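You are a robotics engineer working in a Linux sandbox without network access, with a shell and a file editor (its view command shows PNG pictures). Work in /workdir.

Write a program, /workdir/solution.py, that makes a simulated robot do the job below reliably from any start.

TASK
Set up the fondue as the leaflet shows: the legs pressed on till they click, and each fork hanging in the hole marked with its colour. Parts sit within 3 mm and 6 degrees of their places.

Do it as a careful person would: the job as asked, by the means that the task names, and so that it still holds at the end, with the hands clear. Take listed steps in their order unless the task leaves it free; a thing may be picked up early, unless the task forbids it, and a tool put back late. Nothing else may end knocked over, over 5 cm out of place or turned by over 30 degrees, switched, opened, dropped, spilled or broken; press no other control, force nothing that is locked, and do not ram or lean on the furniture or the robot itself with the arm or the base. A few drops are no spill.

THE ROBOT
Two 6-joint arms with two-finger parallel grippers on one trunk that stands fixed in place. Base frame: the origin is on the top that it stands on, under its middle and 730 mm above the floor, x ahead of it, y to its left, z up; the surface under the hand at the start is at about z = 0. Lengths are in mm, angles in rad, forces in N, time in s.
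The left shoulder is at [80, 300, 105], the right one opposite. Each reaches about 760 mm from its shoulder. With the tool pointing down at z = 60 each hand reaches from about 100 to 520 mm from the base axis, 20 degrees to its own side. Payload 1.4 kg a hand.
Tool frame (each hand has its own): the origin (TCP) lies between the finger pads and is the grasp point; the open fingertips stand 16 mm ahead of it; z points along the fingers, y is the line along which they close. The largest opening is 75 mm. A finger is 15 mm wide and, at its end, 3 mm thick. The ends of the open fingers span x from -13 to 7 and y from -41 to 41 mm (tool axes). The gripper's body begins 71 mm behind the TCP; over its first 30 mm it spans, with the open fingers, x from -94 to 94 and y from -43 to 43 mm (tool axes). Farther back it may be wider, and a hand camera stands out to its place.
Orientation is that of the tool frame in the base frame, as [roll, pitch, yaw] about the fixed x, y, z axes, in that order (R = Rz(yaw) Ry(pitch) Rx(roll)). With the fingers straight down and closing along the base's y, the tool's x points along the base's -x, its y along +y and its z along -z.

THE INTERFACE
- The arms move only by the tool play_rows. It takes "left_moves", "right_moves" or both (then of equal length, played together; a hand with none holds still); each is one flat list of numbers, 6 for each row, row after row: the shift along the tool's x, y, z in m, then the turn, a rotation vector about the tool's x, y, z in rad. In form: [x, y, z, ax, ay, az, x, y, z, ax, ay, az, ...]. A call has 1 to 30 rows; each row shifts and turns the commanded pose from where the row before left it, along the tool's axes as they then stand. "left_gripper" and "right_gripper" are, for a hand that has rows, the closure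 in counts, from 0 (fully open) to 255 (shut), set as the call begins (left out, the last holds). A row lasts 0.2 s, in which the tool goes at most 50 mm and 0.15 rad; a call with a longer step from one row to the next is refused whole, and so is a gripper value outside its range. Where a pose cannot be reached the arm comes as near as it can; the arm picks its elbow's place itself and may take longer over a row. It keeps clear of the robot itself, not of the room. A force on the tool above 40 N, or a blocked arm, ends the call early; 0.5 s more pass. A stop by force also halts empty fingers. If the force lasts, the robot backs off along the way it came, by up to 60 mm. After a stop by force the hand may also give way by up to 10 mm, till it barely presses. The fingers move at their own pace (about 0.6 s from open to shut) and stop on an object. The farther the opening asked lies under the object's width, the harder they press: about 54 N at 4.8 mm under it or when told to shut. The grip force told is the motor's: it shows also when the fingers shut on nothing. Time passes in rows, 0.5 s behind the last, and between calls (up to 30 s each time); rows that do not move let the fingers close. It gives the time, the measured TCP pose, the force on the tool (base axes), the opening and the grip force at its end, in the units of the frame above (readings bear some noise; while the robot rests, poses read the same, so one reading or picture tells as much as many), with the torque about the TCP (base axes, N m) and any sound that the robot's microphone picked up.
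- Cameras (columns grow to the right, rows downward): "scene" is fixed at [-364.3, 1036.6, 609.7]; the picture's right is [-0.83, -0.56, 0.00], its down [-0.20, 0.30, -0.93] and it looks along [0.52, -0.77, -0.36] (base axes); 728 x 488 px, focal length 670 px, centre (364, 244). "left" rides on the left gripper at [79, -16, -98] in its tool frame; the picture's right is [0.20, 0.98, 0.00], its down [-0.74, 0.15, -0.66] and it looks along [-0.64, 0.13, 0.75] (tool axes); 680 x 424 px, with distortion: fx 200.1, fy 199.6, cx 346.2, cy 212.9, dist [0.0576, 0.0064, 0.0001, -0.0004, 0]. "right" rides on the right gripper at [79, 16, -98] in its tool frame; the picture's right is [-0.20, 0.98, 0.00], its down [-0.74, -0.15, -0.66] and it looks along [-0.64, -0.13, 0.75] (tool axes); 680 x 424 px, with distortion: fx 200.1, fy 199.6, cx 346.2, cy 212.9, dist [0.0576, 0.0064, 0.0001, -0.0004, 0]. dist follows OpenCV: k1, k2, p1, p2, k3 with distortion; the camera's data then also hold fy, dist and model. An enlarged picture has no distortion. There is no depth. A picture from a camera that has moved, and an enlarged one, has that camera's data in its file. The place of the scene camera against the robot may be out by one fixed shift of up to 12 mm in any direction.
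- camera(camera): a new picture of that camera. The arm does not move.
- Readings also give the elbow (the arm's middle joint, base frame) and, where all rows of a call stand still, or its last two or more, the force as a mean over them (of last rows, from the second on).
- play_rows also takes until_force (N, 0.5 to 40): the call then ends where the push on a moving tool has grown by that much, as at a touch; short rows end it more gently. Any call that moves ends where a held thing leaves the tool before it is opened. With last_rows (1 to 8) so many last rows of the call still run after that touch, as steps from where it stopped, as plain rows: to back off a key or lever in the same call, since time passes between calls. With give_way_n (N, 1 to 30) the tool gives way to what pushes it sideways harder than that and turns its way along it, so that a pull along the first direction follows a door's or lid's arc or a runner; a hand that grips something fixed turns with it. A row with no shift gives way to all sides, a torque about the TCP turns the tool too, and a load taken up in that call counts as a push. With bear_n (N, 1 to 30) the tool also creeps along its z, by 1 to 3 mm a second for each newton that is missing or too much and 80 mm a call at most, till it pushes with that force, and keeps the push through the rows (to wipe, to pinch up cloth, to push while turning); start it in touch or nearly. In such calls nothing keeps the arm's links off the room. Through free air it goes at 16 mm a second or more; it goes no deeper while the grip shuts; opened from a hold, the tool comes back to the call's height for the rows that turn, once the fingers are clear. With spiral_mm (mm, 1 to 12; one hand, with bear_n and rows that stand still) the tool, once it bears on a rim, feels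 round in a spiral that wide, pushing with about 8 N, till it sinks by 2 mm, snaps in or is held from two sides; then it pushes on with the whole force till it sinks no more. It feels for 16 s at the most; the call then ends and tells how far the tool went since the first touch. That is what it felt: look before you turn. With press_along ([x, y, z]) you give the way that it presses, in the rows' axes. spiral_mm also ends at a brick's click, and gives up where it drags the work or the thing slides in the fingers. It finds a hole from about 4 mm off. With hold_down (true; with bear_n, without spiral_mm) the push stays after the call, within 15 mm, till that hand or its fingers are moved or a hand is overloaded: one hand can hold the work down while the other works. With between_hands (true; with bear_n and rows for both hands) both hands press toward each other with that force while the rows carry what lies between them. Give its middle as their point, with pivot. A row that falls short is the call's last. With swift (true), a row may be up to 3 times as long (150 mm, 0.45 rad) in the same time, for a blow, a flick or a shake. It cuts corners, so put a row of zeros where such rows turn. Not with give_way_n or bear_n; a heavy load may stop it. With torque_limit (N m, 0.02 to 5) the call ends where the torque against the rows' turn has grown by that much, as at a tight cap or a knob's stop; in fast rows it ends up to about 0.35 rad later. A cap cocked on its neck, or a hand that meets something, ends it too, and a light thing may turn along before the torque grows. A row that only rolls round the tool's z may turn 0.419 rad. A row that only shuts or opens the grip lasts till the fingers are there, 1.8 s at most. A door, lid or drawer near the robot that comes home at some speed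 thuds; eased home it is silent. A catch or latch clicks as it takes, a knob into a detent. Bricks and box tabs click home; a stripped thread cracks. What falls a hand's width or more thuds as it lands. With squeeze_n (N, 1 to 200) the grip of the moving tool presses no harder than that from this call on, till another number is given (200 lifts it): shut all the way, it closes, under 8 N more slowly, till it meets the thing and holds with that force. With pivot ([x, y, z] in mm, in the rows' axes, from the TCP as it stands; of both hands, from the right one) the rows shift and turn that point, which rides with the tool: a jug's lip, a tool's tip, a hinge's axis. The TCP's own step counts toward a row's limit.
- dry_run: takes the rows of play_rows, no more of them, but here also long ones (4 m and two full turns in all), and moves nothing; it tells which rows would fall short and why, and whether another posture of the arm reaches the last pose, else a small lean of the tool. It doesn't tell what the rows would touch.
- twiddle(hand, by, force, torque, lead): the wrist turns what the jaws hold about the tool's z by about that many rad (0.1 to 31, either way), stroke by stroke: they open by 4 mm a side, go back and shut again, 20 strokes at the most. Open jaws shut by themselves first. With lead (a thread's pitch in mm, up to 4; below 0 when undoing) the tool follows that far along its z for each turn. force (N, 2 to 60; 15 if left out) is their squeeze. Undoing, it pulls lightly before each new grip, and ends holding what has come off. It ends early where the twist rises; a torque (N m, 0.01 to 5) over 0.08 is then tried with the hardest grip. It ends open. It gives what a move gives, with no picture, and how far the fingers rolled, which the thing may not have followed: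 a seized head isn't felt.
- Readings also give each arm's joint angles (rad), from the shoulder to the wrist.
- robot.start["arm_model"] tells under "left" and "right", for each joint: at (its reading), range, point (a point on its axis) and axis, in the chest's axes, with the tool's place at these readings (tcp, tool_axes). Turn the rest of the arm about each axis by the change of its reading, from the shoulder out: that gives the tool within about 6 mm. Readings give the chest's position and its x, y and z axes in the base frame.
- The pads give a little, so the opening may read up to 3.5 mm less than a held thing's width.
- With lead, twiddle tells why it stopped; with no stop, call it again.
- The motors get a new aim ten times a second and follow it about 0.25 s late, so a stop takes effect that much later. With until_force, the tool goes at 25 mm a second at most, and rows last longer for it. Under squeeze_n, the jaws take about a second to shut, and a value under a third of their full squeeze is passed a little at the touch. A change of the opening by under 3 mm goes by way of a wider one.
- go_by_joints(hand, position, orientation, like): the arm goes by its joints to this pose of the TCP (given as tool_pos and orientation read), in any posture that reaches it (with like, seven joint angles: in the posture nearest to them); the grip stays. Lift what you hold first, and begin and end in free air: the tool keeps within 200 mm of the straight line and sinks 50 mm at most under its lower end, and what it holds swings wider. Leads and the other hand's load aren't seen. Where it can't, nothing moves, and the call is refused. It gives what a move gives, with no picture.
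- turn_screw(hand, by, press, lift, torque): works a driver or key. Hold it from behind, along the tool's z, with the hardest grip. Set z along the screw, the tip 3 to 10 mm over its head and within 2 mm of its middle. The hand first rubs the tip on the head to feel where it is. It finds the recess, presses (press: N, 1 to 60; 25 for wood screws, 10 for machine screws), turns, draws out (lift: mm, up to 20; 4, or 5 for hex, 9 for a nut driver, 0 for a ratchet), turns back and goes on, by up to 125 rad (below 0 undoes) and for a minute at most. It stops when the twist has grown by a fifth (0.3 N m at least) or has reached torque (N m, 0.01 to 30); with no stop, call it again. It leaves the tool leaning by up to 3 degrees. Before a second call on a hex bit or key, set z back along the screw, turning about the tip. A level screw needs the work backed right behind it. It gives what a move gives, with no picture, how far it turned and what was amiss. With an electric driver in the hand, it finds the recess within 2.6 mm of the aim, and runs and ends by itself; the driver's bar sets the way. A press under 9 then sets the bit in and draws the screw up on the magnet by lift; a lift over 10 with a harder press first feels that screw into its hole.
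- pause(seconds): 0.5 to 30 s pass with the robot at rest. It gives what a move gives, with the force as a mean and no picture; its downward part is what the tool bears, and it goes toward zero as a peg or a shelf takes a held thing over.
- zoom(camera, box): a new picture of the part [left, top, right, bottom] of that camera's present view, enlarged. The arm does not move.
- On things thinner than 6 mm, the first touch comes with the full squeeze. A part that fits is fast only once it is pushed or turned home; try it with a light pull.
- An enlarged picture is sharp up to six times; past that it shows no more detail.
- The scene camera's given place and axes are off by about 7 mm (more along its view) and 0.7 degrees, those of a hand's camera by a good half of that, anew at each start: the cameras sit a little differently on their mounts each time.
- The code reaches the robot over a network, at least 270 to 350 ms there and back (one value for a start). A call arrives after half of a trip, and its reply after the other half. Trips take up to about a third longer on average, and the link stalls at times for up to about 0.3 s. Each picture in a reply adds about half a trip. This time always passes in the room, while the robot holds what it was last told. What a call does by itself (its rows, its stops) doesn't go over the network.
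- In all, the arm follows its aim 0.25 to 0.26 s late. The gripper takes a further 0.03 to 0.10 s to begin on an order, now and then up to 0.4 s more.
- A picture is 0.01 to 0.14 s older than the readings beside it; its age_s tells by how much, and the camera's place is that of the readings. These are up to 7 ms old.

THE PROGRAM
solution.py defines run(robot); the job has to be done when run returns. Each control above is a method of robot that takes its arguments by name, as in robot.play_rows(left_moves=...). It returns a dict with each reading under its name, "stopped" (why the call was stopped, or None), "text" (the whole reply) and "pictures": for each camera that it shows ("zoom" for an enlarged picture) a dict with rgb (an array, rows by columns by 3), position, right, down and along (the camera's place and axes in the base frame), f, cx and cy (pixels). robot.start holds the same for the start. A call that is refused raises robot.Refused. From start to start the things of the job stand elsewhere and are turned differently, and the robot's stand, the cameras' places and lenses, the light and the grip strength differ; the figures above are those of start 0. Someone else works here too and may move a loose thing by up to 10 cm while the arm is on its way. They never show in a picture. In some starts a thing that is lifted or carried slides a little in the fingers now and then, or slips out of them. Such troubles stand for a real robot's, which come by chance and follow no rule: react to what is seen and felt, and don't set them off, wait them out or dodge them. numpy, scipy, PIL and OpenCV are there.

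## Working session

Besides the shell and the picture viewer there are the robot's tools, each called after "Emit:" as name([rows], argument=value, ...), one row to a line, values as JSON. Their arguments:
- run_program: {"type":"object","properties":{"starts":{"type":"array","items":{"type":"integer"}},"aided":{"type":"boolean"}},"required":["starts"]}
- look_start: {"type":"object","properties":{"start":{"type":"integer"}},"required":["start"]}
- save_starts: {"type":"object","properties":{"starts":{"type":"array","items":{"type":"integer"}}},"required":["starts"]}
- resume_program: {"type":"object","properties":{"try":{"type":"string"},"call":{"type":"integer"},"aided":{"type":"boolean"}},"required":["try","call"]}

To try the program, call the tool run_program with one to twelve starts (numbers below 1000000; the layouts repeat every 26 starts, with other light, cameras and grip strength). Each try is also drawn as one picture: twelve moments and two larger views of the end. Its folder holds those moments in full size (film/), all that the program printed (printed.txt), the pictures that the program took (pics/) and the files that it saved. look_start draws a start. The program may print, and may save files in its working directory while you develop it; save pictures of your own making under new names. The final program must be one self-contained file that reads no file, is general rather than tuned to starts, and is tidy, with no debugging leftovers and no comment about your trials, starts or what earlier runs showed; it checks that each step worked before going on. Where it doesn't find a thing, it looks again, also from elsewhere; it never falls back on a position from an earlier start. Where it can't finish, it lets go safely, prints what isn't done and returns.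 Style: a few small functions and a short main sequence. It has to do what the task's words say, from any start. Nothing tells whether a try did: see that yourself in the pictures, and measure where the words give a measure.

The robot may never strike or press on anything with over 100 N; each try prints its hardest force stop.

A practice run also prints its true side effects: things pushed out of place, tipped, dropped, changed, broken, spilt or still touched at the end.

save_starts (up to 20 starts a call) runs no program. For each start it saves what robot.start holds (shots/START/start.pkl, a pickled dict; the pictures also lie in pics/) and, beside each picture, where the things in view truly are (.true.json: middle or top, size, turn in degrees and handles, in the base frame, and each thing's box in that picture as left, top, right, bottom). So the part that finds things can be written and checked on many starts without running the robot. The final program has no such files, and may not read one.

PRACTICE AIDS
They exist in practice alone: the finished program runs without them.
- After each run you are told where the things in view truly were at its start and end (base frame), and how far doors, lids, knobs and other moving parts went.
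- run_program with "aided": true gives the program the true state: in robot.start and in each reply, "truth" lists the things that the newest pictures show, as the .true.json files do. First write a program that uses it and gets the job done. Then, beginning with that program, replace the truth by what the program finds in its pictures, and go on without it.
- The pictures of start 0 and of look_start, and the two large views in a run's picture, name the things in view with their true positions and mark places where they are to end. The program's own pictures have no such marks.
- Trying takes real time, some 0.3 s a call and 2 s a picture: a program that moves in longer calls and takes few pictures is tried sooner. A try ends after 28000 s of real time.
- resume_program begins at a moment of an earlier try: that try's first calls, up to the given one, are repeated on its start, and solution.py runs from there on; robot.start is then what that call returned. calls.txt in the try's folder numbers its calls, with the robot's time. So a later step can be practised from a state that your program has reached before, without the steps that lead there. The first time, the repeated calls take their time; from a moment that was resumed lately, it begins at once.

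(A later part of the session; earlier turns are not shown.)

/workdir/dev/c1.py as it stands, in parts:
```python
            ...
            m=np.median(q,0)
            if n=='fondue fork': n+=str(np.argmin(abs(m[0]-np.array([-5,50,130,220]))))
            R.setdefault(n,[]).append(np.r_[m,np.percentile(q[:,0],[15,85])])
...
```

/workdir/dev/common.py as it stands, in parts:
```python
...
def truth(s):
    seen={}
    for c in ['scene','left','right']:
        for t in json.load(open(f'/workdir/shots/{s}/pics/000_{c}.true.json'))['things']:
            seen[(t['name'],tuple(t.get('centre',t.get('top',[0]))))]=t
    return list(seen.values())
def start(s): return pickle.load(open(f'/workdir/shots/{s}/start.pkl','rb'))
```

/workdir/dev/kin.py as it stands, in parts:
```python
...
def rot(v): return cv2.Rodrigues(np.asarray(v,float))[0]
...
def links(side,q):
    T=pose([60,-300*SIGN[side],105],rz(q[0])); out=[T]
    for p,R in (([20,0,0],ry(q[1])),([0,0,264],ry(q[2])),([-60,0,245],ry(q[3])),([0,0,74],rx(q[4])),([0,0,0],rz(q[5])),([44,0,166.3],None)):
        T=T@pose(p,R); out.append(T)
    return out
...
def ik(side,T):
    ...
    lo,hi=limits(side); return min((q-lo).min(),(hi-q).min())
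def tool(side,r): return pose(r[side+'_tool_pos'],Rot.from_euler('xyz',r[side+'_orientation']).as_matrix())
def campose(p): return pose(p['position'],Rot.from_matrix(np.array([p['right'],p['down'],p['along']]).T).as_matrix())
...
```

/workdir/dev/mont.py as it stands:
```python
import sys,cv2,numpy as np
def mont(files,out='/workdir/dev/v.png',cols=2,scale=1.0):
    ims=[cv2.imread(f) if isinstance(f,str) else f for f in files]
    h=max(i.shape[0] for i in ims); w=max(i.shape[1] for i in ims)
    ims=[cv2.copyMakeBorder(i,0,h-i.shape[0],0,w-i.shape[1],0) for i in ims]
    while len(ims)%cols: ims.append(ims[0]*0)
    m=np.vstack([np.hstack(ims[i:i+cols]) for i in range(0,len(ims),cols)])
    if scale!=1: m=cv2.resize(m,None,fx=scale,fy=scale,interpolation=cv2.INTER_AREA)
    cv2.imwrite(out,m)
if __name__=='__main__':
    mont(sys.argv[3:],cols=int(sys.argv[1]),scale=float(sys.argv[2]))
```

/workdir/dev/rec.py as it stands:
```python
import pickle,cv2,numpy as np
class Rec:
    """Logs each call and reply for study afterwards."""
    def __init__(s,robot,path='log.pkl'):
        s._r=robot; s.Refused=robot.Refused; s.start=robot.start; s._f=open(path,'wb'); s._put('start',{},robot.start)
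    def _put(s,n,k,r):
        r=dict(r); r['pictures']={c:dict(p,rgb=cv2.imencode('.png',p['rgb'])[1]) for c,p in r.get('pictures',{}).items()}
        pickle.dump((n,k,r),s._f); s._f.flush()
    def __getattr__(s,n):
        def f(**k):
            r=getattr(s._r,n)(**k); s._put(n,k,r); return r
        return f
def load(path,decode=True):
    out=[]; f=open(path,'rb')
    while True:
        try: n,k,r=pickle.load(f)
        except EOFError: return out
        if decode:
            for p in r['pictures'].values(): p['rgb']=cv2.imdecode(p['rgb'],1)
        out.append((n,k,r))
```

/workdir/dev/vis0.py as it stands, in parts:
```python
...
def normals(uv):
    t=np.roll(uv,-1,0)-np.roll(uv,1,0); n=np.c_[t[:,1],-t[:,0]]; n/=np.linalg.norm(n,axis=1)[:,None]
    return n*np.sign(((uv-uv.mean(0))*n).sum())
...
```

View /workdir/dev/v.png

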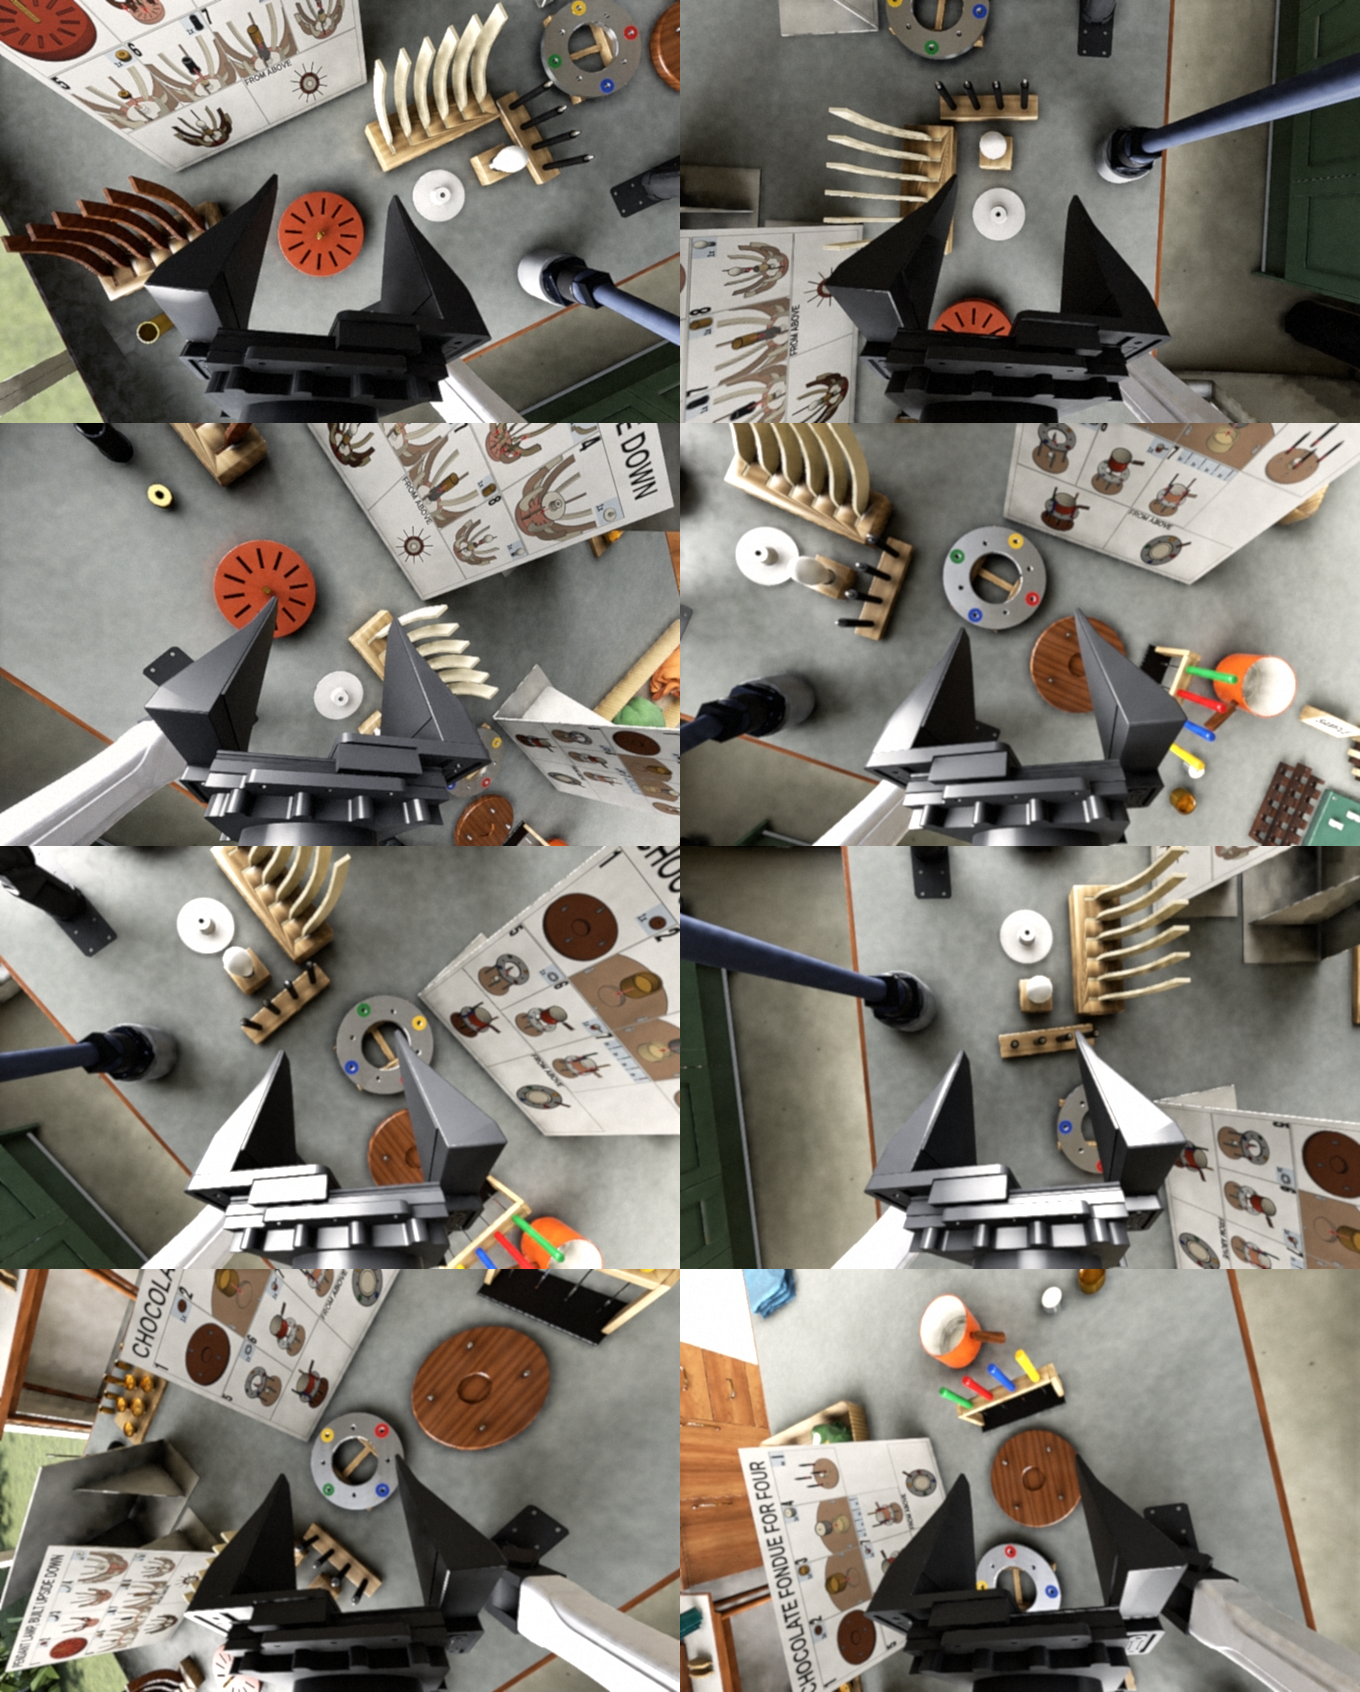

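```bash
mkdir -p /workdir/dev/src; cd /workdir/dev/src
cat > 1_geom.py <<'E'
"""Sets up the fondue: cup, tea light, four legs, ring, pot and four forks, in the leaflet's order.

The hand cameras find each part by its colours and then fit its outline. One Kalman filter holds
the places of all parts and the errors of both arms, so every picture also calibrates the arm.
Lengths are in mm, angles in rad; a pose is a 4 x 4 matrix, and most functions take stacks of them.
"""
from collections import namedtuple

import cv2
import numpy as np
from scipy.linalg import block_diag
from scipy.ndimage import gaussian_filter1d
from scipy.spatial.transform import Rotation

inv, norm, PI = np.linalg.inv, np.linalg.norm, np.pi
RANDOM = np.random.default_rng(0)


class Trouble(Exception):
    """A step did not work."""


# ---------------------------------------------------------------- geometry

def shift(x=0, y=0, z=0):
    offset = np.stack(np.broadcast_arrays(x, y, z), -1)
    pose = np.tile(np.eye(4), offset.shape[:-1] + (1, 1))
    pose[..., :3, 3] = offset
    return pose


def spin(axis, angle):
    i, j = {'x': (1, 2), 'y': (2, 0), 'z': (0, 1)}[axis]
    pose = np.tile(np.eye(4), np.shape(angle) + (1, 1))
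    pose[..., i, i] = pose[..., j, j] = np.cos(angle)
    pose[..., j, i], pose[..., i, j] = np.sin(angle), -np.sin(angle)
    return pose


def as_pose(step):
    """The pose for a step of six numbers: a shift and a rotation vector."""
    step = np.array(step, float)
    pose = shift(step[..., 0], step[..., 1], step[..., 2])
    turn = Rotation.from_rotvec(step[..., 3:].reshape(-1, 3)).as_matrix()
    pose[..., :3, :3] = turn.reshape(step.shape[:-1] + (3, 3))
    return pose


def as_step(pose):
    turn = Rotation.from_matrix(pose[..., :3, :3].reshape(-1, 3, 3).copy()).as_rotvec()
    return np.concatenate([pose[..., :3, 3], turn.reshape(pose.shape[:-2] + (3,))], -1)


def apply(pose, points):
    return points @ np.swapaxes(pose[..., :3, :3], -1, -2) + pose[..., None, :3, 3]


def heading(pose):
    return np.arctan2(pose[..., 1, 0], pose[..., 0, 0])


def circle(radius, z, count=12, start=0.0):
    angle = start + np.arange(count) * 2 * PI / count
    return np.c_[radius * np.cos(angle), radius * np.sin(angle), np.full(count, z)]


class Belief:
    """A Kalman filter. What it is asked or told is a pose, given as a function of its state."""

    def __init__(self):
        self.x, self.cov = np.zeros(0), np.zeros((0, 0))

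    def add(self, sigma):
        self.x = np.r_[self.x, np.zeros(len(sigma))]
        self.cov = block_diag(self.cov, np.diag(np.square(sigma)))
        return np.arange(len(self.x) - len(sigma), len(self.x))

    def loosen(self, span, sigma, keep=1.0):
        scale = np.ones(len(self.x))
        scale[span] = keep
        self.x, self.cov = self.x * scale, self.cov * np.outer(scale, scale)
        self.cov[span, span] += np.square(sigma)

    def predict(self, function):
        """Gives the pose, its slope against the state and its covariance."""
        poses = function(self.x + 1e-5 * np.eye(len(self.x) + 1, len(self.x), -1))
        slope = as_step(inv(poses[0]) @ poses[1:]).T / 1e-5
        return poses[0], slope, slope @ self.cov @ slope.T

    def update(self, slope, before, step, after):
        """Takes in that a predicted pose was found a step off, its covariance going from before to after."""
        gain = self.cov @ slope.T @ inv(before)
        self.x = self.x + gain @ step
        self.cov = self.cov - gain @ (before - after) @ gain.T
        self.cov = (self.cov + self.cov.T) / 2

    def insist(self, function, sigma):
        """Takes in that the pose is the identity, to within sigma."""
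        pose, slope, cov = self.predict(function)
        self.update(slope, cov + np.diag(np.square(sigma)), as_step(inv(pose)), 0)

    def redefine(self, span, function):
        """Lets the span stand for the error of this pose from now on."""
        pose, slope, _ = self.predict(function)
        change = np.eye(len(self.x))
        change[span] = slope
        self.x[span], self.cov = 0, change @ self.cov @ change.T
        return pose


# ---------------------------------------------------------------- the robot's build

SIGN = {'left': -1, 'right': 1}
MOUNT = {'left': as_pose([78.7, -16.3, -98, -.5997, -.4877, 1.3039]),
         'right': as_pose([78.7, 16.3, -98, -.5152, -.6324, 1.6901])}
LINKS = [(shift(20), 'y'), (shift(z=264), 'y'), (shift(-60, 0, 245), 'y'), (shift(z=74), 'x'), (shift(), 'z')]
FLANGE = shift(44, 0, 166.3)
LOW = np.array([-2.58, -1.536, .035, -1.536, -1.536, -2.059])
HIGH = np.array([2.58, 2.059, 3.054, 1.536, 1.536, 2.059])
FRICTION = np.array([.005, .010, .011, .007, .007, .006])    # how far each joint trails its aim
STIFFNESS = np.array([80, 80, 80, 10, 10, 10]) * 1e3         # N mm per rad


def frames(side, q):
    """The poses of the six links and of the tool at these joint angles."""
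    out = [shift(60, -300 * SIGN[side], 105) @ spin('z', q[..., 0])]
    for i, (offset, axis) in enumerate(LINKS, 1):
        out.append(out[-1] @ offset @ spin(axis, q[..., i]))
    return out + [out[-1] @ FLANGE]


def joints(side, tool):
    """The joint angles for a pose of the tool; nan where it is too far."""
    x, y, z = np.moveaxis((tool @ inv(FLANGE))[..., :3, 3] - [60, -300 * SIGN[side], 105], -1, 0)
    yaw = np.arctan2(y, x)
    rest = spin('z', -yaw) @ tool
    pitch = np.arctan2(rest[..., 0, 2], rest[..., 2, 2]) % (2 * PI)
    out, up = np.hypot(x, y) - 20 - 74 * np.sin(pitch), z - 74 * np.cos(pitch)
    upper, fore = 264, np.hypot(60, 245)
    cosine = (out ** 2 + up ** 2 - upper ** 2 - fore ** 2) / (2 * upper * fore)
    bend = np.arccos(np.where(abs(cosine) < .985, cosine, np.nan))
    shoulder = np.arctan2(out, up) - np.arctan2(fore * np.sin(bend), upper + fore * cosine)
    elbow = bend + np.arctan2(60, 245)
    return np.stack([yaw, shoulder, elbow, pitch - shoulder - elbow, np.arcsin(np.clip(-rest[..., 1, 2], -1, 1)),
                     np.arctan2(rest[..., 1, 0], rest[..., 1, 1])], -1)


def finger_edges(opening, side):
    """The outer front edge and the inner back edge of a finger, from the tip on, in the tool's frame."""
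    along = np.array([0, 10, 20, 32, 48, 62])
    front = np.c_[np.full(6, 7), side * (opening / 2 + np.array([1.1, 3.4, 4.9, 7.8, 14.6, 20.3])), 16 - along]
    back = np.c_[[-.4, -12.5, -21.7, -31.4, -44.5, -75], side * (opening / 2 + .04 * along - .56), 16 - along]
    return front, back


E
cat > 2_parts.py <<'E'
# ---------------------------------------------------------------- the kit

Block = namedtuple('Block', 'pose half radius bore')
Kind = namedtuple('Kind', 'blocks outlines spots turns')


def block(radius, foot, top, half=(0, 0), bore=-1e3, at=shift()):
    """An upright cylinder or tube, or with half a box with corners of that radius."""
    return Block(at @ shift(z=(foot + top) / 2), (*half, (top - foot) / 2), radius, bore)


def lathe(*profile, at=shift()):
    """Points on a turned shape, from its radii and heights."""
    return apply(at, np.vstack([circle(radius, z, 72) for radius, z in profile]))


def column(radius, foot, top, count=1):
    return np.vstack([circle(radius, z, count) for z in np.linspace(foot, top, 5)])


COLOURS = ['yellow', 'green', 'blue', 'red']                 # round the ring, from its far side
PINS = [shift(*p) for p in circle(67.2, 0, 4, PI / 4)]
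HOLES = dict(zip(COLOURS, (shift(*p) for p in circle(80, 0, 4))))
HANDLE = shift(z=55) @ spin('y', PI / 2)
SHEET = spin('y', .49)
PRINTS = np.array([[0, 210 - u, 297 - v] for u, v in
                   [(57, 78), (160, 88), (262, 92), (365, 97), (50, 172), (148, 172), (252, 174), (90, 245)]])

# blocks: the room it takes. outlines: convex shapes, each with the tone in which it stands out.
# spots: where it shows a colour (weight above 0) or does not. turns: the headings that look different.
BOARD = Kind([block(100, 0, 16, bore=25)] + [block(4, 16, 28, at=pin) for pin in PINS],
             [('warm', lathe((100, 1), (100, 13), (99, 15), (97, 16)))]
             + [('cool', lathe((3.8, 16), (3.8, 26.4), (2.65, 28), at=pin)) for pin in PINS],
             [('brown', .5, circle(42, 16)), ('brown', .8, circle(88, 16)), ('brown', -1, circle(116, 8)),
              ('brown', -.3, circle(67.2, 23, 4, PI / 4))], np.radians(np.arange(-45, 45, 3)))
RING = Kind([block(96, 0, 7, bore=48)],
            [('any', lathe((96, 0), (96, 7)))] + [(c, lathe((13.9, 7), at=HOLES[c])) for c in COLOURS],
            [(c, .4, apply(HOLES[c], circle(9, 7, 6))) for c in COLOURS], np.radians(np.arange(-180, 180, 5)))
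CUP = Kind([block(24, 0, 19, bore=20)], [('gilt', lathe((24, 0), (24, 19)))],
           [('gold', 1, circle(15, 14)), ('gold', -1, circle(38, 10))], [0])
LIGHT = Kind([block(19, 0, 16)], [('pale', lathe((19, 15)))],
             [('white', 1, circle(11, 15)), ('white', -1.5, circle(30, 12))], [0])
LEG = Kind([block(7.5, 0, 70), block(3.6, 70, 81)], [('dim', lathe((7.5, 0), (7.5, 70)))],
           [('black', 1.2, column(0, 15, 62)), ('black', -1.2, column(17, 15, 62, 6))], [0])
POT = Kind([block(58.5, 12, 70, bore=55), block(47.3, 0, 12), block(9, 58, 141, at=HANDLE)],
           [('warm', lathe((58.5, 14), (58.5, 70))), ('warm', lathe((9, 66), (9, 140.5), at=HANDLE))],
           [('brown', .8, circle(57, 45)), ('brown', -.4, circle(30, 70, 6)), ('brown', -.6, circle(95, 45)[1:]),
            ('brown', .6, apply(HANDLE, column(0, 80, 132))),
            ('brown', -.6, apply(HANDLE @ spin('z', PI / 2), column(22, 100, 132, 2)))],
           np.radians(np.arange(-180, 180, 5)))
FORK = {c: Kind([block(7, 71, 147), block(3.5, 0, 71)], [(c, lathe((7, 71), (7, 143), (5.5, 146), (3, 147)))],
                [(c, 1.2, column(0, 80, 140)), (c, -1.2, column(17, 80, 140, 6))], [0]) for c in COLOURS}
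LEAFLET = Kind([block(1, 0, 297, (30, 210), at=SHEET @ shift(30))], [],
               [('tan', 1.2, apply(SHEET, PRINTS)), ('tan', -.6, apply(SHEET, PRINTS + [0, 52, 0])),
                ('tan', -.6, apply(SHEET, PRINTS - [0, 52, 0]))], np.radians(np.arange(-40, 41, 2)))


def gaps(points, blocks):
    """How far each point lies outside each block; the blocks make the last axis."""
    pose, half, radius, bore = (np.array(field, np.float32) for field in zip(*blocks))
    back = inv(pose)
    flat = np.reshape(points, (-1, 3)).astype(np.float32)
    x, y, z = (abs(flat @ back[:, i, :3].T + back[:, i, 3]) - half[:, i] for i in range(3))
    out = np.sqrt(np.maximum(x, 0) ** 2 + np.maximum(y, 0) ** 2) + np.minimum(np.maximum(x, y), 0)
    out = np.maximum(out - radius, bore - out)
    gap = np.sqrt(np.maximum(out, 0) ** 2 + np.maximum(z, 0) ** 2) + np.minimum(np.maximum(out, z), 0)
    return gap.reshape(np.shape(points)[:-1] + (-1,))


def flat(slide, turn=0.001):
    """The uncertainty of a thing that stands level."""
    return [slide, slide, .1, .001, .001, turn]


class Thing:
    """A part with its uncertain pose, on the table or carried by a hand or by another part."""

    def __init__(self, belief, name, kind, height=0):
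        self.belief, self.name, self.kind, self.height = belief, name, kind, height
        self.span = belief.add(np.ones(6))
        self.carrier = self.base = None

    def pose(self, x=None):
        x = self.belief.x if x is None else x
        own = self.base @ as_pose(x[..., self.span])
        return self.carrier.pose(x) @ own if self.carrier else own

    def put(self, pose, sigma, carrier=None):
        self.base, self.carrier = pose, carrier
        self.belief.loosen(self.span, sigma, keep=0)

    def loosen(self, sigma):
        self.belief.loosen(self.span, sigma)

    def hand_to(self, carrier):
        relative = (lambda x: inv(carrier.pose(x)) @ self.pose(x)) if carrier else self.pose
        self.base, self.carrier = self.belief.redefine(self.span, relative), carrier

    def blocks(self):
        pose = self.pose()
        return [b._replace(pose=pose @ b.pose) for b in self.kind.blocks]


E
cat > 3_vision.py <<'E'
# ---------------------------------------------------------------- seeing

HUES = {'brown': (19, 8, .3), 'gold': (37, 11, .62), 'tan': (22, 22, .25), 'yellow': (51, 10, .3),
        'green': (133, 25, .25), 'blue': (224, 20, .3), 'red': (-4, 12, .3)}    # hue, its spread, least saturation
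TONES = {'warm': (1, -.5, -.5), 'cool': (-1, .5, .5), 'gilt': (0, 1, -1), 'pale': (.1, .1, .1),
         'dim': (-.1, -.1, -.1), 'yellow': (.3, .7, -1), 'green': (-.7, 1, -.3), 'blue': (-.7, -.3, 1),
         'red': (.7, -1, .3)}                                # weights of red, green and blue


def ramp(value, width):
    return np.clip(.5 + value / width, 0, 1)


class Picture:
    """A picture of a hand camera, with the state of the arm at which it was taken."""

    def __init__(self, arm, shot):
        self.arm, self.q, self.opening = arm, arm.q, arm.opening
        self.rgb = shot['rgb'].astype(np.float32) / arm.white
        self.focal, self.centre = shot['f'], np.array([shot['cx'], shot['cy']]) - .5
        self.size = np.array(self.rgb.shape[1::-1])
        self.maps = {}
        self.free = np.pad(np.ones(self.size[::-1] - 6, np.float32), 3)
        palm = np.array([[x, y, z] for x in (-95, 7) for y in (-62, 62) for z in (-55, -110)])
        hand = [np.vstack(finger_edges(self.opening, side)) for side in (-1, 1)] + [palm]
        for points in hand:
            hull = cv2.convexHull(self.project(apply(inv(arm.mount()), points)).astype(np.int32))
            cv2.fillConvexPoly(self.free, hull, 0)
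            cv2.polylines(self.free, [hull], True, 0, int(4 + self.focal / 80))

    def pose(self, x=None):
        return self.arm.pose(x, self.q) @ self.arm.mount(x)

    def project(self, points):
        return points[..., :2] / np.maximum(points[..., 2:], 1) * self.focal + self.centre

    def read(self, image, pixels):
        index = np.clip(pixels + .5, 0, self.size - 1).astype(int)
        return image[index[..., 1], index[..., 0]]

    def colour(self, name):
        """How well each pixel has that colour, from 0 to 1."""
        if name not in self.maps:
            hue, saturation, value = cv2.split(cv2.cvtColor(cv2.GaussianBlur(self.rgb, (0, 0), .7), cv2.COLOR_RGB2HSV))
            if name in HUES:
                middle, spread, least = HUES[name]
                match = ramp(spread - abs((hue - middle + 180) % 360 - 180), 4) * ramp(saturation - least, .2)
                match *= ramp(value - 35, 20)
            else:
                ground = cv2.medianBlur(np.clip(value, 1, 255).astype(np.uint8), 91)
                match = ramp(.5 - value / ground, .3) if name == 'black' else ramp(value / ground - 1.3, .3)
                match *= ramp(.4 * value + 10 - saturation * value * 1.5, 20)
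            self.maps[name] = match * self.free
        return self.maps[name]

    def match(self, spots, poses):
        """How well the colours fit a thing at each of these poses, about 1 at best."""
        views = (inv(self.pose()) @ poses).astype(np.float32)
        return sum(weight * self.read(self.colour(name), self.project(apply(views, points))).mean(-1)
                   for name, weight, points in spots)


def scan(pictures, kind, places, stances):
    """The pose, among the places and stances, at which the pictures show the thing best, and how well."""
    def votes(poses):
        return sum(np.clip(picture.match(kind.spots, poses) - .15, 0, 1) ** 2 for picture in pictures)

    poses = shift(*places.T) @ stances[RANDOM.integers(len(stances), size=len(places))]
    for spread in (8, 4, 2):
        best = poses[np.argsort(-votes(poses))[:10 * spread]]
        places = np.repeat(best[:, :2, 3], 80, 0) + RANDOM.normal(0, spread, (80 * len(best), 2))
        turned = stances[RANDOM.integers(len(stances), size=len(places))]
        turned[::2] = np.repeat(shift(*-best[:, :2, 3].T) @ best, 40, 0)
        poses = np.concatenate([best, shift(*places.T) @ turned])
    score = votes(poses)
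    return poses[score.argmax()], score.max()


Edge = namedtuple('Edge', 'points normals tones')


def trace(picture, view, corners, tone, count):
    """Evenly spaced points on a line of corners, with its normals in the picture and its tone."""
    pixels = picture.project(apply(view, corners))
    sides = np.diff(pixels, axis=0)
    length = np.r_[0, np.cumsum(norm(sides, axis=1))]
    count = int(np.clip(length[-1] / 3, 6, count))
    at = (np.arange(count) + .5) / count * length[-1]
    sides = sides[np.clip(np.searchsorted(length, at) - 1, 0, None)]
    return Edge(np.stack([np.interp(at, length, c) for c in corners.T], -1),
                sides[:, ::-1] * [1, -1] / (norm(sides, axis=1, keepdims=True) + 1e-9),
                np.tile(TONES.get(tone, (0, 0, 0)), (count, 1)))


def outline(picture, view, kind, screens):
    """The points of a thing's outlines that neither the hand nor one of the blocks hides."""
    lines = []
    for tone, points in kind.outlines:
        pixels = picture.project(apply(view, points)).astype(np.float32)
        hull = cv2.convexHull(pixels, returnPoints=False).ravel()
        lines.append(trace(picture, view, points[np.r_[hull, hull[0]]], tone, 40 + np.ptp(points, axis=0).max()))
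    edge = Edge(*map(np.vstack, zip(*lines)))
    seen = apply(view, edge.points)
    keep = (picture.read(picture.free, picture.project(seen)) > 0) & (seen[:, 2] > 20)
    if screens and keep.any():
        rays = seen[keep] * np.clip(1 - np.geomspace(1, 300, 50)[:, None, None] / norm(seen[keep], axis=1)[:, None], 0, 1)
        keep[keep] = gaps(apply(picture.pose(), rays), screens).min((0, 2)) > .3
    return Edge(*(field[keep] for field in edge))


def contrast(inner, outer, tones):
    """How much more of its tone an edge has inside than outside; with no tone, any difference counts."""
    change = (inner - outer) / (inner + outer + 30) * 2
    return np.where(tones.any(-1), (change * tones).sum(-1), abs(change).sum(-1) * .1)


def roam(picture, view, edge, cov):
    """Searches the likely steps from a predicted view for the one that lays the outline on edges."""
    root, steps = np.linalg.cholesky(cov), np.zeros((1, 6))
    few = Edge(*(field[::len(field) // 100 + 1] for field in edge))
    trials = picture.project(apply(view @ as_pose(RANDOM.normal(size=(50, 6)) @ root.T), few.points))
    blur, spread = np.median(trials.std(0)), 1.3
    while blur * spread > 1.5:
        width = np.clip(blur * spread / 4, 1.5, 5 * picture.focal / norm(view[:3, 3]))
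        soft = cv2.GaussianBlur(picture.rgb, (0, 0), width / 2)
        steps = np.vstack([steps, np.resize(steps, (1000, 6)) + RANDOM.normal(0, spread, (1000, 6))])
        pixels = picture.project(apply(view @ as_pose(steps @ root.T), few.points))
        inner, outer = (picture.read(soft, pixels + way * width * few.normals) for way in (-1, 1))
        score = (np.tanh(contrast(inner, outer, few.tones) / .2) * picture.read(picture.free, pixels)).mean(1)
        steps = steps[np.argsort(.003 * (steps ** 2).sum(1) - score)[:15]]
        spread *= .5
    return root @ steps[0]


def nearest_edges(picture, pixels, edge, reach):
    """How far along its normal each point is from an edge of its tone, and whether there is one."""
    along = np.arange(-reach - 4, reach + 4.1, .5)
    lines = (pixels[:, None] + edge.normals[:, None] * along[:, None]).astype(np.float32)
    aside = (edge.normals[:, None, ::-1] * [1, -1]).astype(np.float32)
    strip = np.mean([cv2.remap(picture.rgb, lines + k * aside, None, cv2.INTER_LINEAR,
                               borderMode=cv2.BORDER_REPLICATE) for k in (-1, 0, 1)], 0)
    strip = gaussian_filter1d(strip, 1.2, axis=1)
    inner, outer, along = strip[:, :-6], strip[:, 6:], along[3:-3]
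    strength = contrast(inner, outer, edge.tones[:, None])
    best = (strength * np.exp(-.5 * (along / reach) ** 2)).argmax(1)
    weight = (norm(inner - outer, axis=2) * np.maximum(strength, 0)) ** 2 * (abs(along - along[best, None]) < 2.1)
    offset = (weight * along).sum(1) / (weight.sum(1) + 1e-9)
    return offset, (strength[np.arange(len(best)), best] > .04) & (abs(offset) < reach + 1)


def fit(belief, picture, function, edges_at, least=.5):
    """Fits an outline to the picture and, if enough of it lies on edges, tells the belief."""
    view, slope, cov = belief.predict(function)
    cov = cov + np.diag(np.square([.1, .1, .1, .001, .001, .001]))
    edge = edges_at(view)
    if len(edge.points) < 12:
        return None
    step = roam(picture, view, edge, cov)
    scale = picture.focal / np.median(apply(view, edge.points)[:, 2])
    noise = np.hypot(.4, .15 * scale)
    for reach in (6, 4, 3, 3):
        edge = edges_at(view @ as_pose(step))
        if len(edge.points) < 12:
            return None
        pixels = picture.project(apply(view @ as_pose(step + 1e-5 * np.eye(7, 6, -1)), edge.points))
        pull = ((pixels[1:] - pixels[0]) * edge.normals).sum(-1).T / 1e-5
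        offset, found = nearest_edges(picture, pixels[0], edge, reach * noise)
        wanted = offset + pull @ step
        for _ in range(4):
            miss = (wanted - pull @ step) / noise
            weight = found / (1 + (2 * miss / reach) ** 2) ** 2 / noise ** 2 / max(2, len(found) / 25)
            after = inv(inv(cov) + pull.T * weight @ pull)
            step = after @ (pull.T * weight @ wanted)
    support, surprise = np.mean(found & (abs(miss) < 2.5)), step @ inv(cov) @ step
    good = support > least and surprise < 30
    REPORT(picture, view, step, edge, offset, found & (abs(miss) < 2.5), support, surprise, good)  #DEV
    if good:
        belief.update(slope, cov, step, after)
    return good


def REPORT(*a): pass  #DEV
E
cd ..; cat > t1.py <<'E'
import glob,sys,time
exec(''.join(open(f).read() for f in sorted(glob.glob('src/[123]_*.py'))))
from rec import load; from common import truth
np.set_printoptions(precision=1,suppress=True,linewidth=200)
class Arm:
    def __init__(s,b,side,start):
        s.belief,s.side=b,side; s.span=b.add([.03]*6+[.003]*6+[8,8,8,.015,.025,.01]+[3,3.5,5,.006,.006,.006]+[.005]*2); s.q=None; s.opening=75; s.last=np.zeros(6)
        w=np.median(start['pictures'][side]['rgb'][:212].reshape(-1,3),0); s.white=np.float32(w/w.mean())
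    def mount(s,x=None):
        x=s.belief.x if x is None else x
        return MOUNT[s.side]@as_pose(x[...,s.span[18:24]])
    def pose(s,x=None,q=None):
        e=(s.belief.x if x is None else x)[...,s.span]; q=s.q if q is None else q
        return as_pose(e[...,12:18])@frames(s.side,q+e[...,:6]+e[...,6:12])[-1]
def observe(p,t,things):
    a=p.arm; keep=np.exp(-abs(p.q-a.last).sum()/.3); a.last=p.q; b.loosen(a.span[6:12],.003*np.sqrt(1-keep**2),keep)
    sc=[k for o in things if o is not t for k in o.blocks()]
    return fit(b,p,lambda x:inv(p.pose(x))@t.pose(x),lambda v:outline(p,v,t.kind,sc))
def fingers(p):
    def edges(v):
        L=[]
        for s in(-1,1):
            f,k=finger_edges(p.opening,s); L+=[trace(p,v,f[::s],'dim',40),trace(p,v,k[:5][::-s],'dim',40)]
        return Edge(*map(np.vstack,zip(*L)))
    free=p.free; p.free=np.ones_like(free); r=fit(b,p,lambda x:inv(p.arm.mount(x)),edges); p.free=free; return r
LOG=[]
def REPORT(*a): LOG.append(a)
for s in [int(a) for a in sys.argv[1:]]:
    L=load(glob.glob(f'../runs/01[01]_start{s}/log.pkl')[0]); b=Belief(); arms={c:Arm(b,c,L[0][2]) for c in SIGN}; shots=[]
    for n,k,r in L:
        if 't' in r: last=r
        if n=='zoom':
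            c=k['camera']; T=shift(*last[c+'_tool_pos']); T[:3,:3]=Rotation.from_euler('xyz',last[c+'_orientation']).as_matrix(); shots.append((c,joints(c,T),r['pictures']['zoom'],k['box'][0]==0))
    for c in SIGN:
        px=np.vstack([z['rgb'][:250:4,::4].reshape(-1,3) for cc,q,z,w in shots if cc==c and w])+1.; arms[c].white=np.float32(np.median(px/px.mean(1,keepdims=True),0))
    def pic(c,q,z,w): arms[c].q=q; return Picture(arms[c],z)
    o=''.join('-+'[bool(fingers(pic(*x)))] for x in shots); P=[pic(*x) for x in shots if x[3]]; things=[]; tr=truth(s%26); t0=time.time(); print(s,'fingers',o,[b.x[a.span[18:21]] for a in arms.values()]); out=[]
    grid=np.mgrid[-60:560:7,-950:650:7].reshape(2,-1).T
    for name,kind,h in [('fondue board',BOARD,0),('pot ring',RING,14)]+[('fondue fork',FORK[c],15) for c in COLOURS]+[('fondue pot',POT,0)]+[('fondue leg',LEG,12)]*4+[('burner cup',CUP,0),('tea light',LIGHT,0),('leaflet',LEAFLET,0)]:
        t=Thing(b,name,kind,h); g=grid
        if things: g=grid[gaps(np.c_[grid,np.full(len(grid),15)],[k._replace(bore=-1e3) for o in things for k in o.blocks()]).min(1)>(25 if name!='leaflet' else -99)]
        T,sc=scan(P,kind,g,shift(z=h)@spin('z',np.array(kind.turns,float))); t.put(T,flat(25 if len(things)<1 else 8,.07 if len(kind.turns)>1 else .001)); things.append(t); o=''
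        if kind.outlines:
            m=[p.match(kind.spots,T) for p in P]
            o=''.join({None:'',True:'+',False:'-'}[observe(P[i],t,things)] for i in np.argsort(m)[::-1])
        t.info='%.1f %s'%(sc,o)
    E=[]
    for t in things:
        c=(t.pose()@shift({'fondue pot':40.5,'leaflet':96}.get(t.name,0)))[:2,3]; C=[x for x in tr if x['name']==t.name]
        if C: x=min(C,key=lambda x:norm(x['centre'][:2]-c)); E.append((t,c,np.array(x['centre'][:2]),x['yaw']))
    M=cv2.estimateAffinePartial2D(np.array([e[1] for e in E]),np.array([e[2] for e in E]),method=cv2.LMEDS)[0]; a=np.degrees(np.arctan2(M[1,0],M[0,0]))
    print('   gauge %.1f deg scale %.3f'%(a,norm(M[:,0])),M@[270,0,1]-[270,0],'%.0fs'%(time.time()-t0),' | '.join('%s %s e%.0f%s'%(t.name.split()[-1],t.info,norm(M@np.r_[c,1]-x),' y%.0f'%((np.degrees(heading(t.pose()))+a-y-(0 if t.name=='fondue pot' else 90)+180)%360-180) if len(t.kind.turns)>1 else '') for t,c,x,y in E))
E
python3 t1.py 26 31 40
```

```text
26 fingers ++++--++-+++ [array([-1.6, -1.4,  2.3]), array([0.6, 0.2, 4.1])]
   gauge 0.5 deg scale 0.998 [ 4.  -0.7] 11s board 3.0 +++++++- e1 y-0 | ring 5.0 ++++++++ e0 y-0 | fork 2.8 +++++ e1 | fork 2.8 ++++++ e1 | fork 4.1 ++++++ e1 | fork 3.4 ++++++ e0 | pot 1.0 +++++ e2 y0 | leg 2.4 ++++ e1 | leg 2.3 ++++ e1 | leg 1.9 +++ e1 | leg 1.7 +----- e415 | cup 4.3 ++++++ e2 | light 2.2 +++ e1
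31 fingers ++++-+++-+++ [array([-1.8, -0.6,  5.2]), array([-0.6,  0.4,  2.6])]
   gauge 1.8 deg scale 0.990 [ 3.2 20.3] 11s board 5.1 ++++++++ e1 y1 | ring 0.4 -+------ e513 y156 | fork 3.3 +++++ e0 | fork 2.3 ++++ e0 | fork 4.2 +++++++ e1 | fork 3.2 +++++ e0 | pot 0.7 --- e133 y178 | leg 2.3 +++ e0 | leg 2.3 +++ e1 | leg 2.1 +++ e0 | leg 1.7 ++--- e112 | cup 4.3 ++++++ e1 | light 1.7 ++ e1
40 fingers ++++++---+++ [array([ 4.6, -0.3, -0.4]), array([ 2.5, -5.7, -5.2])]
   gauge -0.9 deg scale 1.002 [ 6.3 -2.4] 13s board 1.9 ++++ e1 y0 | ring 3.1 ++++++++ e3 y0 | fork 0.8 -- e1201 | fork 1.7 ++ e3 | fork 1.4 ------ e703 | fork 1.3 ++ e2 | pot 1.6 +++ e1 y0 | leg 3.7 ++-+-+- e1 | leg 3.2 +++-- e2 | leg 2.7 +++--- e2 | leg 2.7 +++-+- e1 | cup 0.7 + e5 | light 1.1 ------ e1035
```

```bash
cd /workdir/dev; python3 - <<'E'
s=open('t1.py').read()
head=s[:s.index('for s in [int(a)')]
body='''
def setup(s):
    global b
    L=load(glob.glob(f'../runs/01[01]_start{s}/log.pkl')[0]); b=Belief(); arms={c:Arm(b,c,L[0][2]) for c in SIGN}; shots=[]
    for n,k,r in L:
        if 't' in r: last=r
        if n=='zoom':
            c=k['camera']; T=shift(*last[c+'_tool_pos']); T[:3,:3]=Rotation.from_euler('xyz',last[c+'_orientation']).as_matrix(); shots.append((c,joints(c,T),r['pictures']['zoom'],k['box'][0]==0))
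    for c in SIGN:
        px=np.vstack([z['rgb'][:250:4,::4].reshape(-1,3) for cc,q,z,w in shots if cc==c and w])+1.; arms[c].white=np.float32(np.median(px/px.mean(1,keepdims=True),0))
    def pic(c,q,z,w): arms[c].q=q; return Picture(arms[c],z)
    for x in shots: fingers(pic(*x))
    tr={}
    for n,k,r in L:
        for t in r.get('truth',[]):
            if 'centre' in t: tr[(t['name'],tuple(t['centre']))]=t
    return [pic(*x) for x in shots if x[3]],list(tr.values()),b
def calibrated(s):
    P,tr,b=setup(s); things=[]; by=lambda n:sorted([t for t in tr if t['name']==n],key=lambda t:t['centre'][0]); B=by('fondue board')[0]
    items=[(B,BOARD,0),(by('pot ring')[0],RING,14)]+[(t,FORK[c],15) for t,c in zip(by('fondue fork'),['yellow','blue','red','green'])]+[(by('fondue pot')[0],POT,0)]+[(t,LEG,12) for t in by('fondue leg')]+[(by('burner cup')[0],CUP,0),(by('tea light')[0],LIGHT,0)]+[(t,LEAFLET,0) for t in by('leaflet') if abs(t['centre'][1]-B['centre'][1])<250]
    G=b.add([15,15,1e-3,1e-5,1e-5,.03])
    class Gauge:
        def pose(s,x): return as_pose(x[...,G])
    for x,kind,h in items:
        t=Thing(b,x['name'].split()[-1],kind,h); t.put(shift(*x['centre'][:2],h)@spin('z',np.radians(x['yaw']+(0 if kind is POT else 90)))@shift(-40.5 if kind is POT else -96 if kind is LEAFLET else 0),flat(.5,.01),Gauge()); things.append(t)
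    for t in things:
        if t.kind.outlines:
            for p in sorted(P,key=lambda p:-p.match(t.kind.spots,t.pose())): observe(p,t,things)
    return P,things
def crop(p,t,half=50,n=120):
    c=apply(inv(p.pose())@t.blocks()[0].pose,np.zeros((1,3)))[0]; u=p.project(c); k=half*p.focal/c[2]/(n/2)
    if c[2]<50 or not p.read(p.free,u): return None
    return cv2.warpAffine(p.rgb,np.array([[k,0,u[0]-k*n/2],[0,k,u[1]-k*n/2]]),(n,n),flags=cv2.WARP_INVERSE_MAP|cv2.INTER_LINEAR).clip(0,255).astype(np.uint8)[...,::-1].copy()
'''
open('t0.py','w').write(head+body)
E
cat > t2.py <<'E'
exec(open('t0.py').read())
from mont import mont; import pickle
S={}; D={}
for s in list(range(26,38))+[40,41,49,51]:
    P,things=calibrated(s); D[s]=([(p.rgb.astype(np.float16),p.free>0,p.focal,p.centre,p.pose()) for p in P],[(t.name if t.name!='fork' else t.kind.spots[0][0],t.pose()) for t in things])
    for t in things:
        for p in P:
            c=crop(p,t,{'ring':120,'pot':140,'board':120}.get(t.name,50),100)
            if c is not None: m=p.match(t.kind.spots,t.pose()); cv2.putText(c,'%d %.2f'%(s,m),(2,10),0,.35,(0,255,0)); S.setdefault(t.name,[]).append((m,c))
pickle.dump(D,open('survey.pkl','wb'))
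ims=[]
for n in ('ring','pot','fork','leg','cup','light'):
    X=sorted(S[n],key=lambda x:x[0]); ims+=[X[int(i)][1] for i in np.linspace(0,1,28)**1.5*(len(X)-1)*.9]
mont(ims,cols=14)
E
python3 t2.py
```

```text
(no output)
```

View /workdir/dev/v.png

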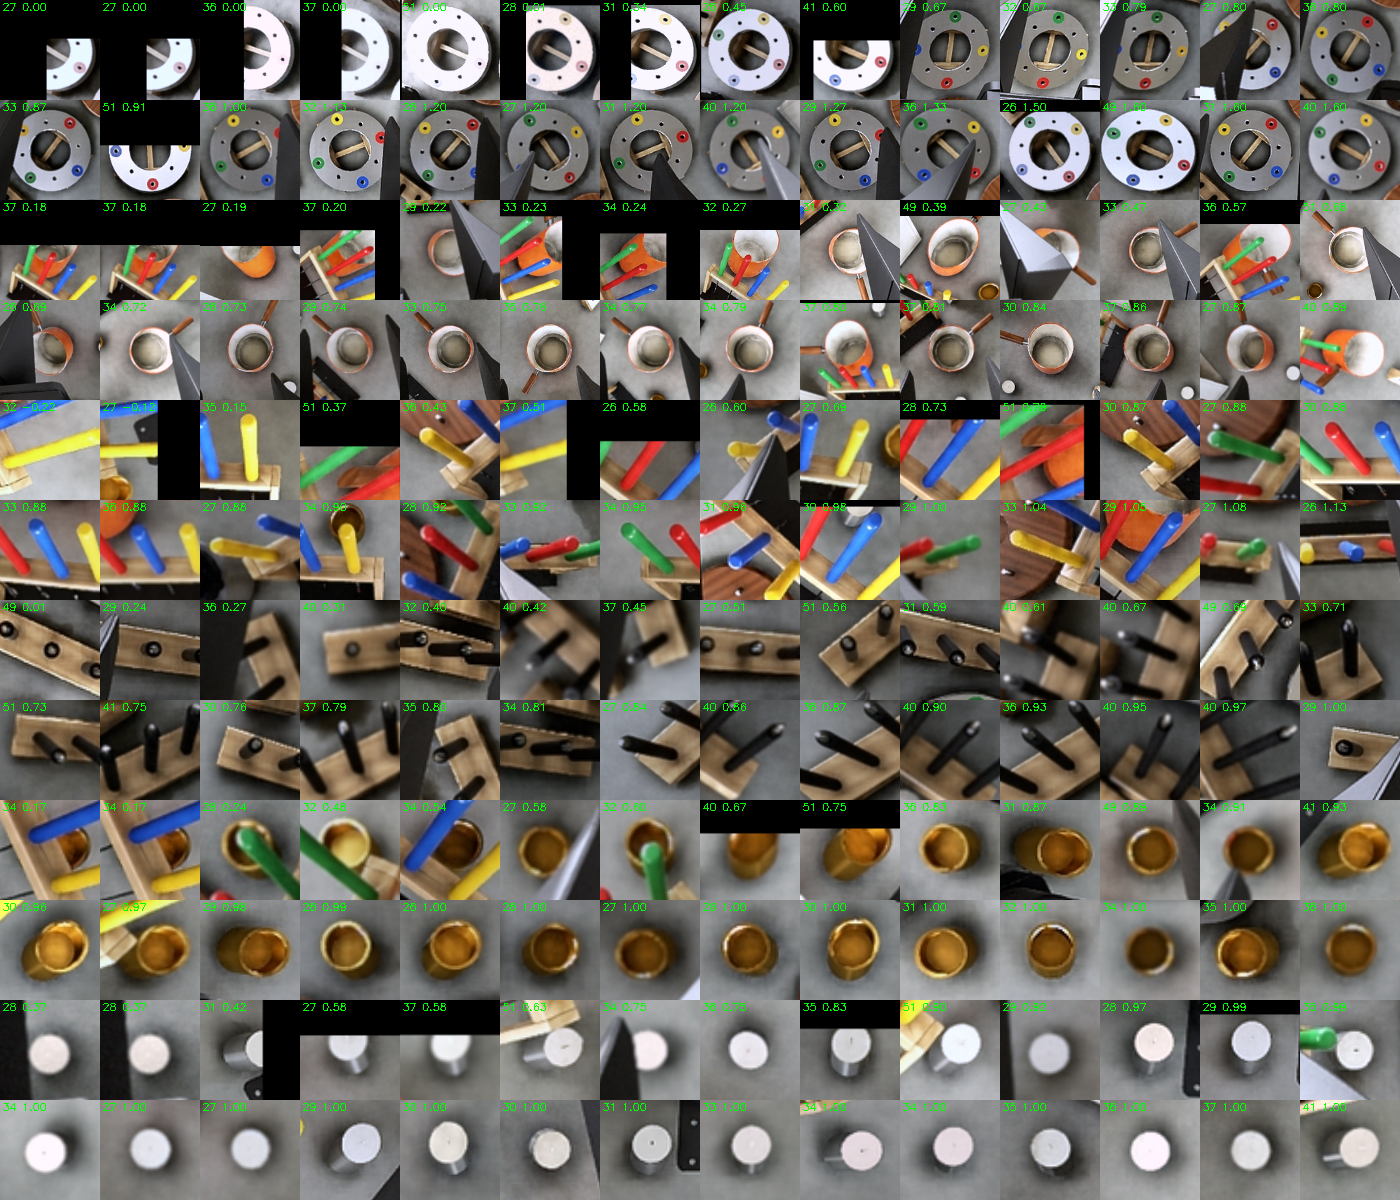

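```bash
cd /workdir/dev; python3 - <<'E'
from kin import *; from rec import load
np.set_printoptions(precision=2,suppress=True,linewidth=220)
L=load('../runs/009_start11/log.pkl'); s='right'; cmd=tool(s,L[0][2]); G=[];TQ=[]
for n,k,r in L[1:]:
    for row in np.reshape(k['right_moves'],(-1,6)): cmd=cmd@pose(row[:3]*1000,rot(row[3:]))
    q=ik(s,tool(s,r)); Ls=links(s,q); F=np.array(r['right_ft_force']); M=np.array(r['right_moment'])
    G.append(ik(s,cmd)-q); TQ.append([(np.cross(Ls[-1][:3,3]-Ls[j][:3,3],F)/1000+M)@Ls[j][:3,a] for j,a in enumerate([2,1,1,1,0,2])])
G=np.array(G);TQ=np.array(TQ)
for j in range(6): print(j,np.polyfit(G[:,j],TQ[:,j],1),np.corrcoef(G[:,j],TQ[:,j])[0,1])
E
python3 - <<'E'
import re
p='/workdir/dev/src/3_vision.py'; s=open(p).read()
a=s.index('    def match(self'); b=s.index('Edge = namedtuple')
s=s[:a]+'''    def matches(self, spots, stances):
        """For each stance, how well the colours fit a thing at each place of the table; about 1 at best."""
        view, planes, rim = inv(self.pose()), {}, 55
        rows, columns = TABLE.shape[:2]
        wide = np.moveaxis(np.mgrid[-rim:rows + rim, -rim:columns + rim], 0, -1) * CELL + TABLE[0, 0, :2]
        wide = (wide @ view[:3, :2].T + view[:3, 3]).astype(np.float32)
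        for stance in stances:
            match = np.zeros((rows, columns), np.float32)
            for name, weight, points in spots:
                for x, y, z in np.round(apply(stance, points) / CELL).astype(int) + [rim, rim, 0]:
                    if (name, z) not in planes:
                        pixels = self.project(wide + np.float32(view[:3, 2] * z * CELL))
                        planes[name, z] = self.read(self.colour(name), pixels)
                    match += weight / len(points) * planes[name, z][x:x + rows, y:y + columns]
            yield match


def scan(pictures, spots, stances, allowed):
    """Yields the poses on the table at which the pictures show these colours, the best first."""
    votes = np.zeros((len(stances),) + allowed.shape, np.float32)
    for picture in pictures:
        for vote, match in zip(votes, picture.matches(spots, stances)):
            vote += np.clip(match - .15, 0, None) ** 2
    best = votes.max(0) * allowed
    while best.max() > .2:
        row, column = np.unravel_index(best.argmax(), best.shape)
        DEBUG('candidate', TABLE[row, column], round(float(best.max()), 2))  #DEV
        yield shift(*TABLE[row, column]) @ stances[votes[:, row, column].argmax()]
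        best[norm(TABLE - TABLE[row, column], axis=-1) < 25] = 0


'''+s[b:]
s=s.replace("\n\ndef ramp(","CELL = 4\nTABLE = np.stack(np.meshgrid(np.arange(-80, 600, CELL), np.arange(-960, 720, CELL), 0, indexing='ij'), -1)[:, :, 0]\n\n\ndef ramp(",1)
s=s.replace("np.array([shot['cx'], shot['cy']]) - .5","np.float32([shot['cx'], shot['cy']]) - .5")
s=s.replace('''        index = np.clip(pixels + .5, 0, self.size - 1).astype(int)
        return image[index[..., 1], index[..., 0]]
''','''        return cv2.remap(image, np.float32(pixels), None, cv2.INTER_LINEAR, borderMode=cv2.BORDER_REPLICATE)
''')
s=s.replace("picture.read(picture.free, picture.project(seen)) > 0","picture.read(picture.free, picture.project(seen[None]))[0] > .5")
s=s.replace('''    lines = (pixels[:, None] + edge.normals[:, None] * along[:, None]).astype(np.float32)
    aside = (edge.normals[:, None, ::-1] * [1, -1]).astype(np.float32)
    strip = np.mean([cv2.remap(picture.rgb, lines + k * aside, None, cv2.INTER_LINEAR,
                               borderMode=cv2.BORDER_REPLICATE) for k in (-1, 0, 1)], 0)
''','''    lines = pixels[:, None] + edge.normals[:, None] * along[:, None]
    aside = edge.normals[:, None, ::-1] * [1, -1]
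    strip = np.mean([picture.read(picture.rgb, lines + k * aside) for k in (-1, 0, 1)], 0)
''')
s+="def DEBUG(*a): pass  #DEV\n"
open(p,'w').write(s)
E
```

```text
0 [-29.5   0. ] -0.44311319119710857
1 [19.38 -0.04] 0.33034755090209594
2 [-94.35  -0.21] -0.7823477982848565
3 [60.78 -0.11] 0.5567196765176031
4 [ 3.93 -0.  ] 0.19755829138678901
5 [-6.12  0.  ] -0.5072457932757249
```

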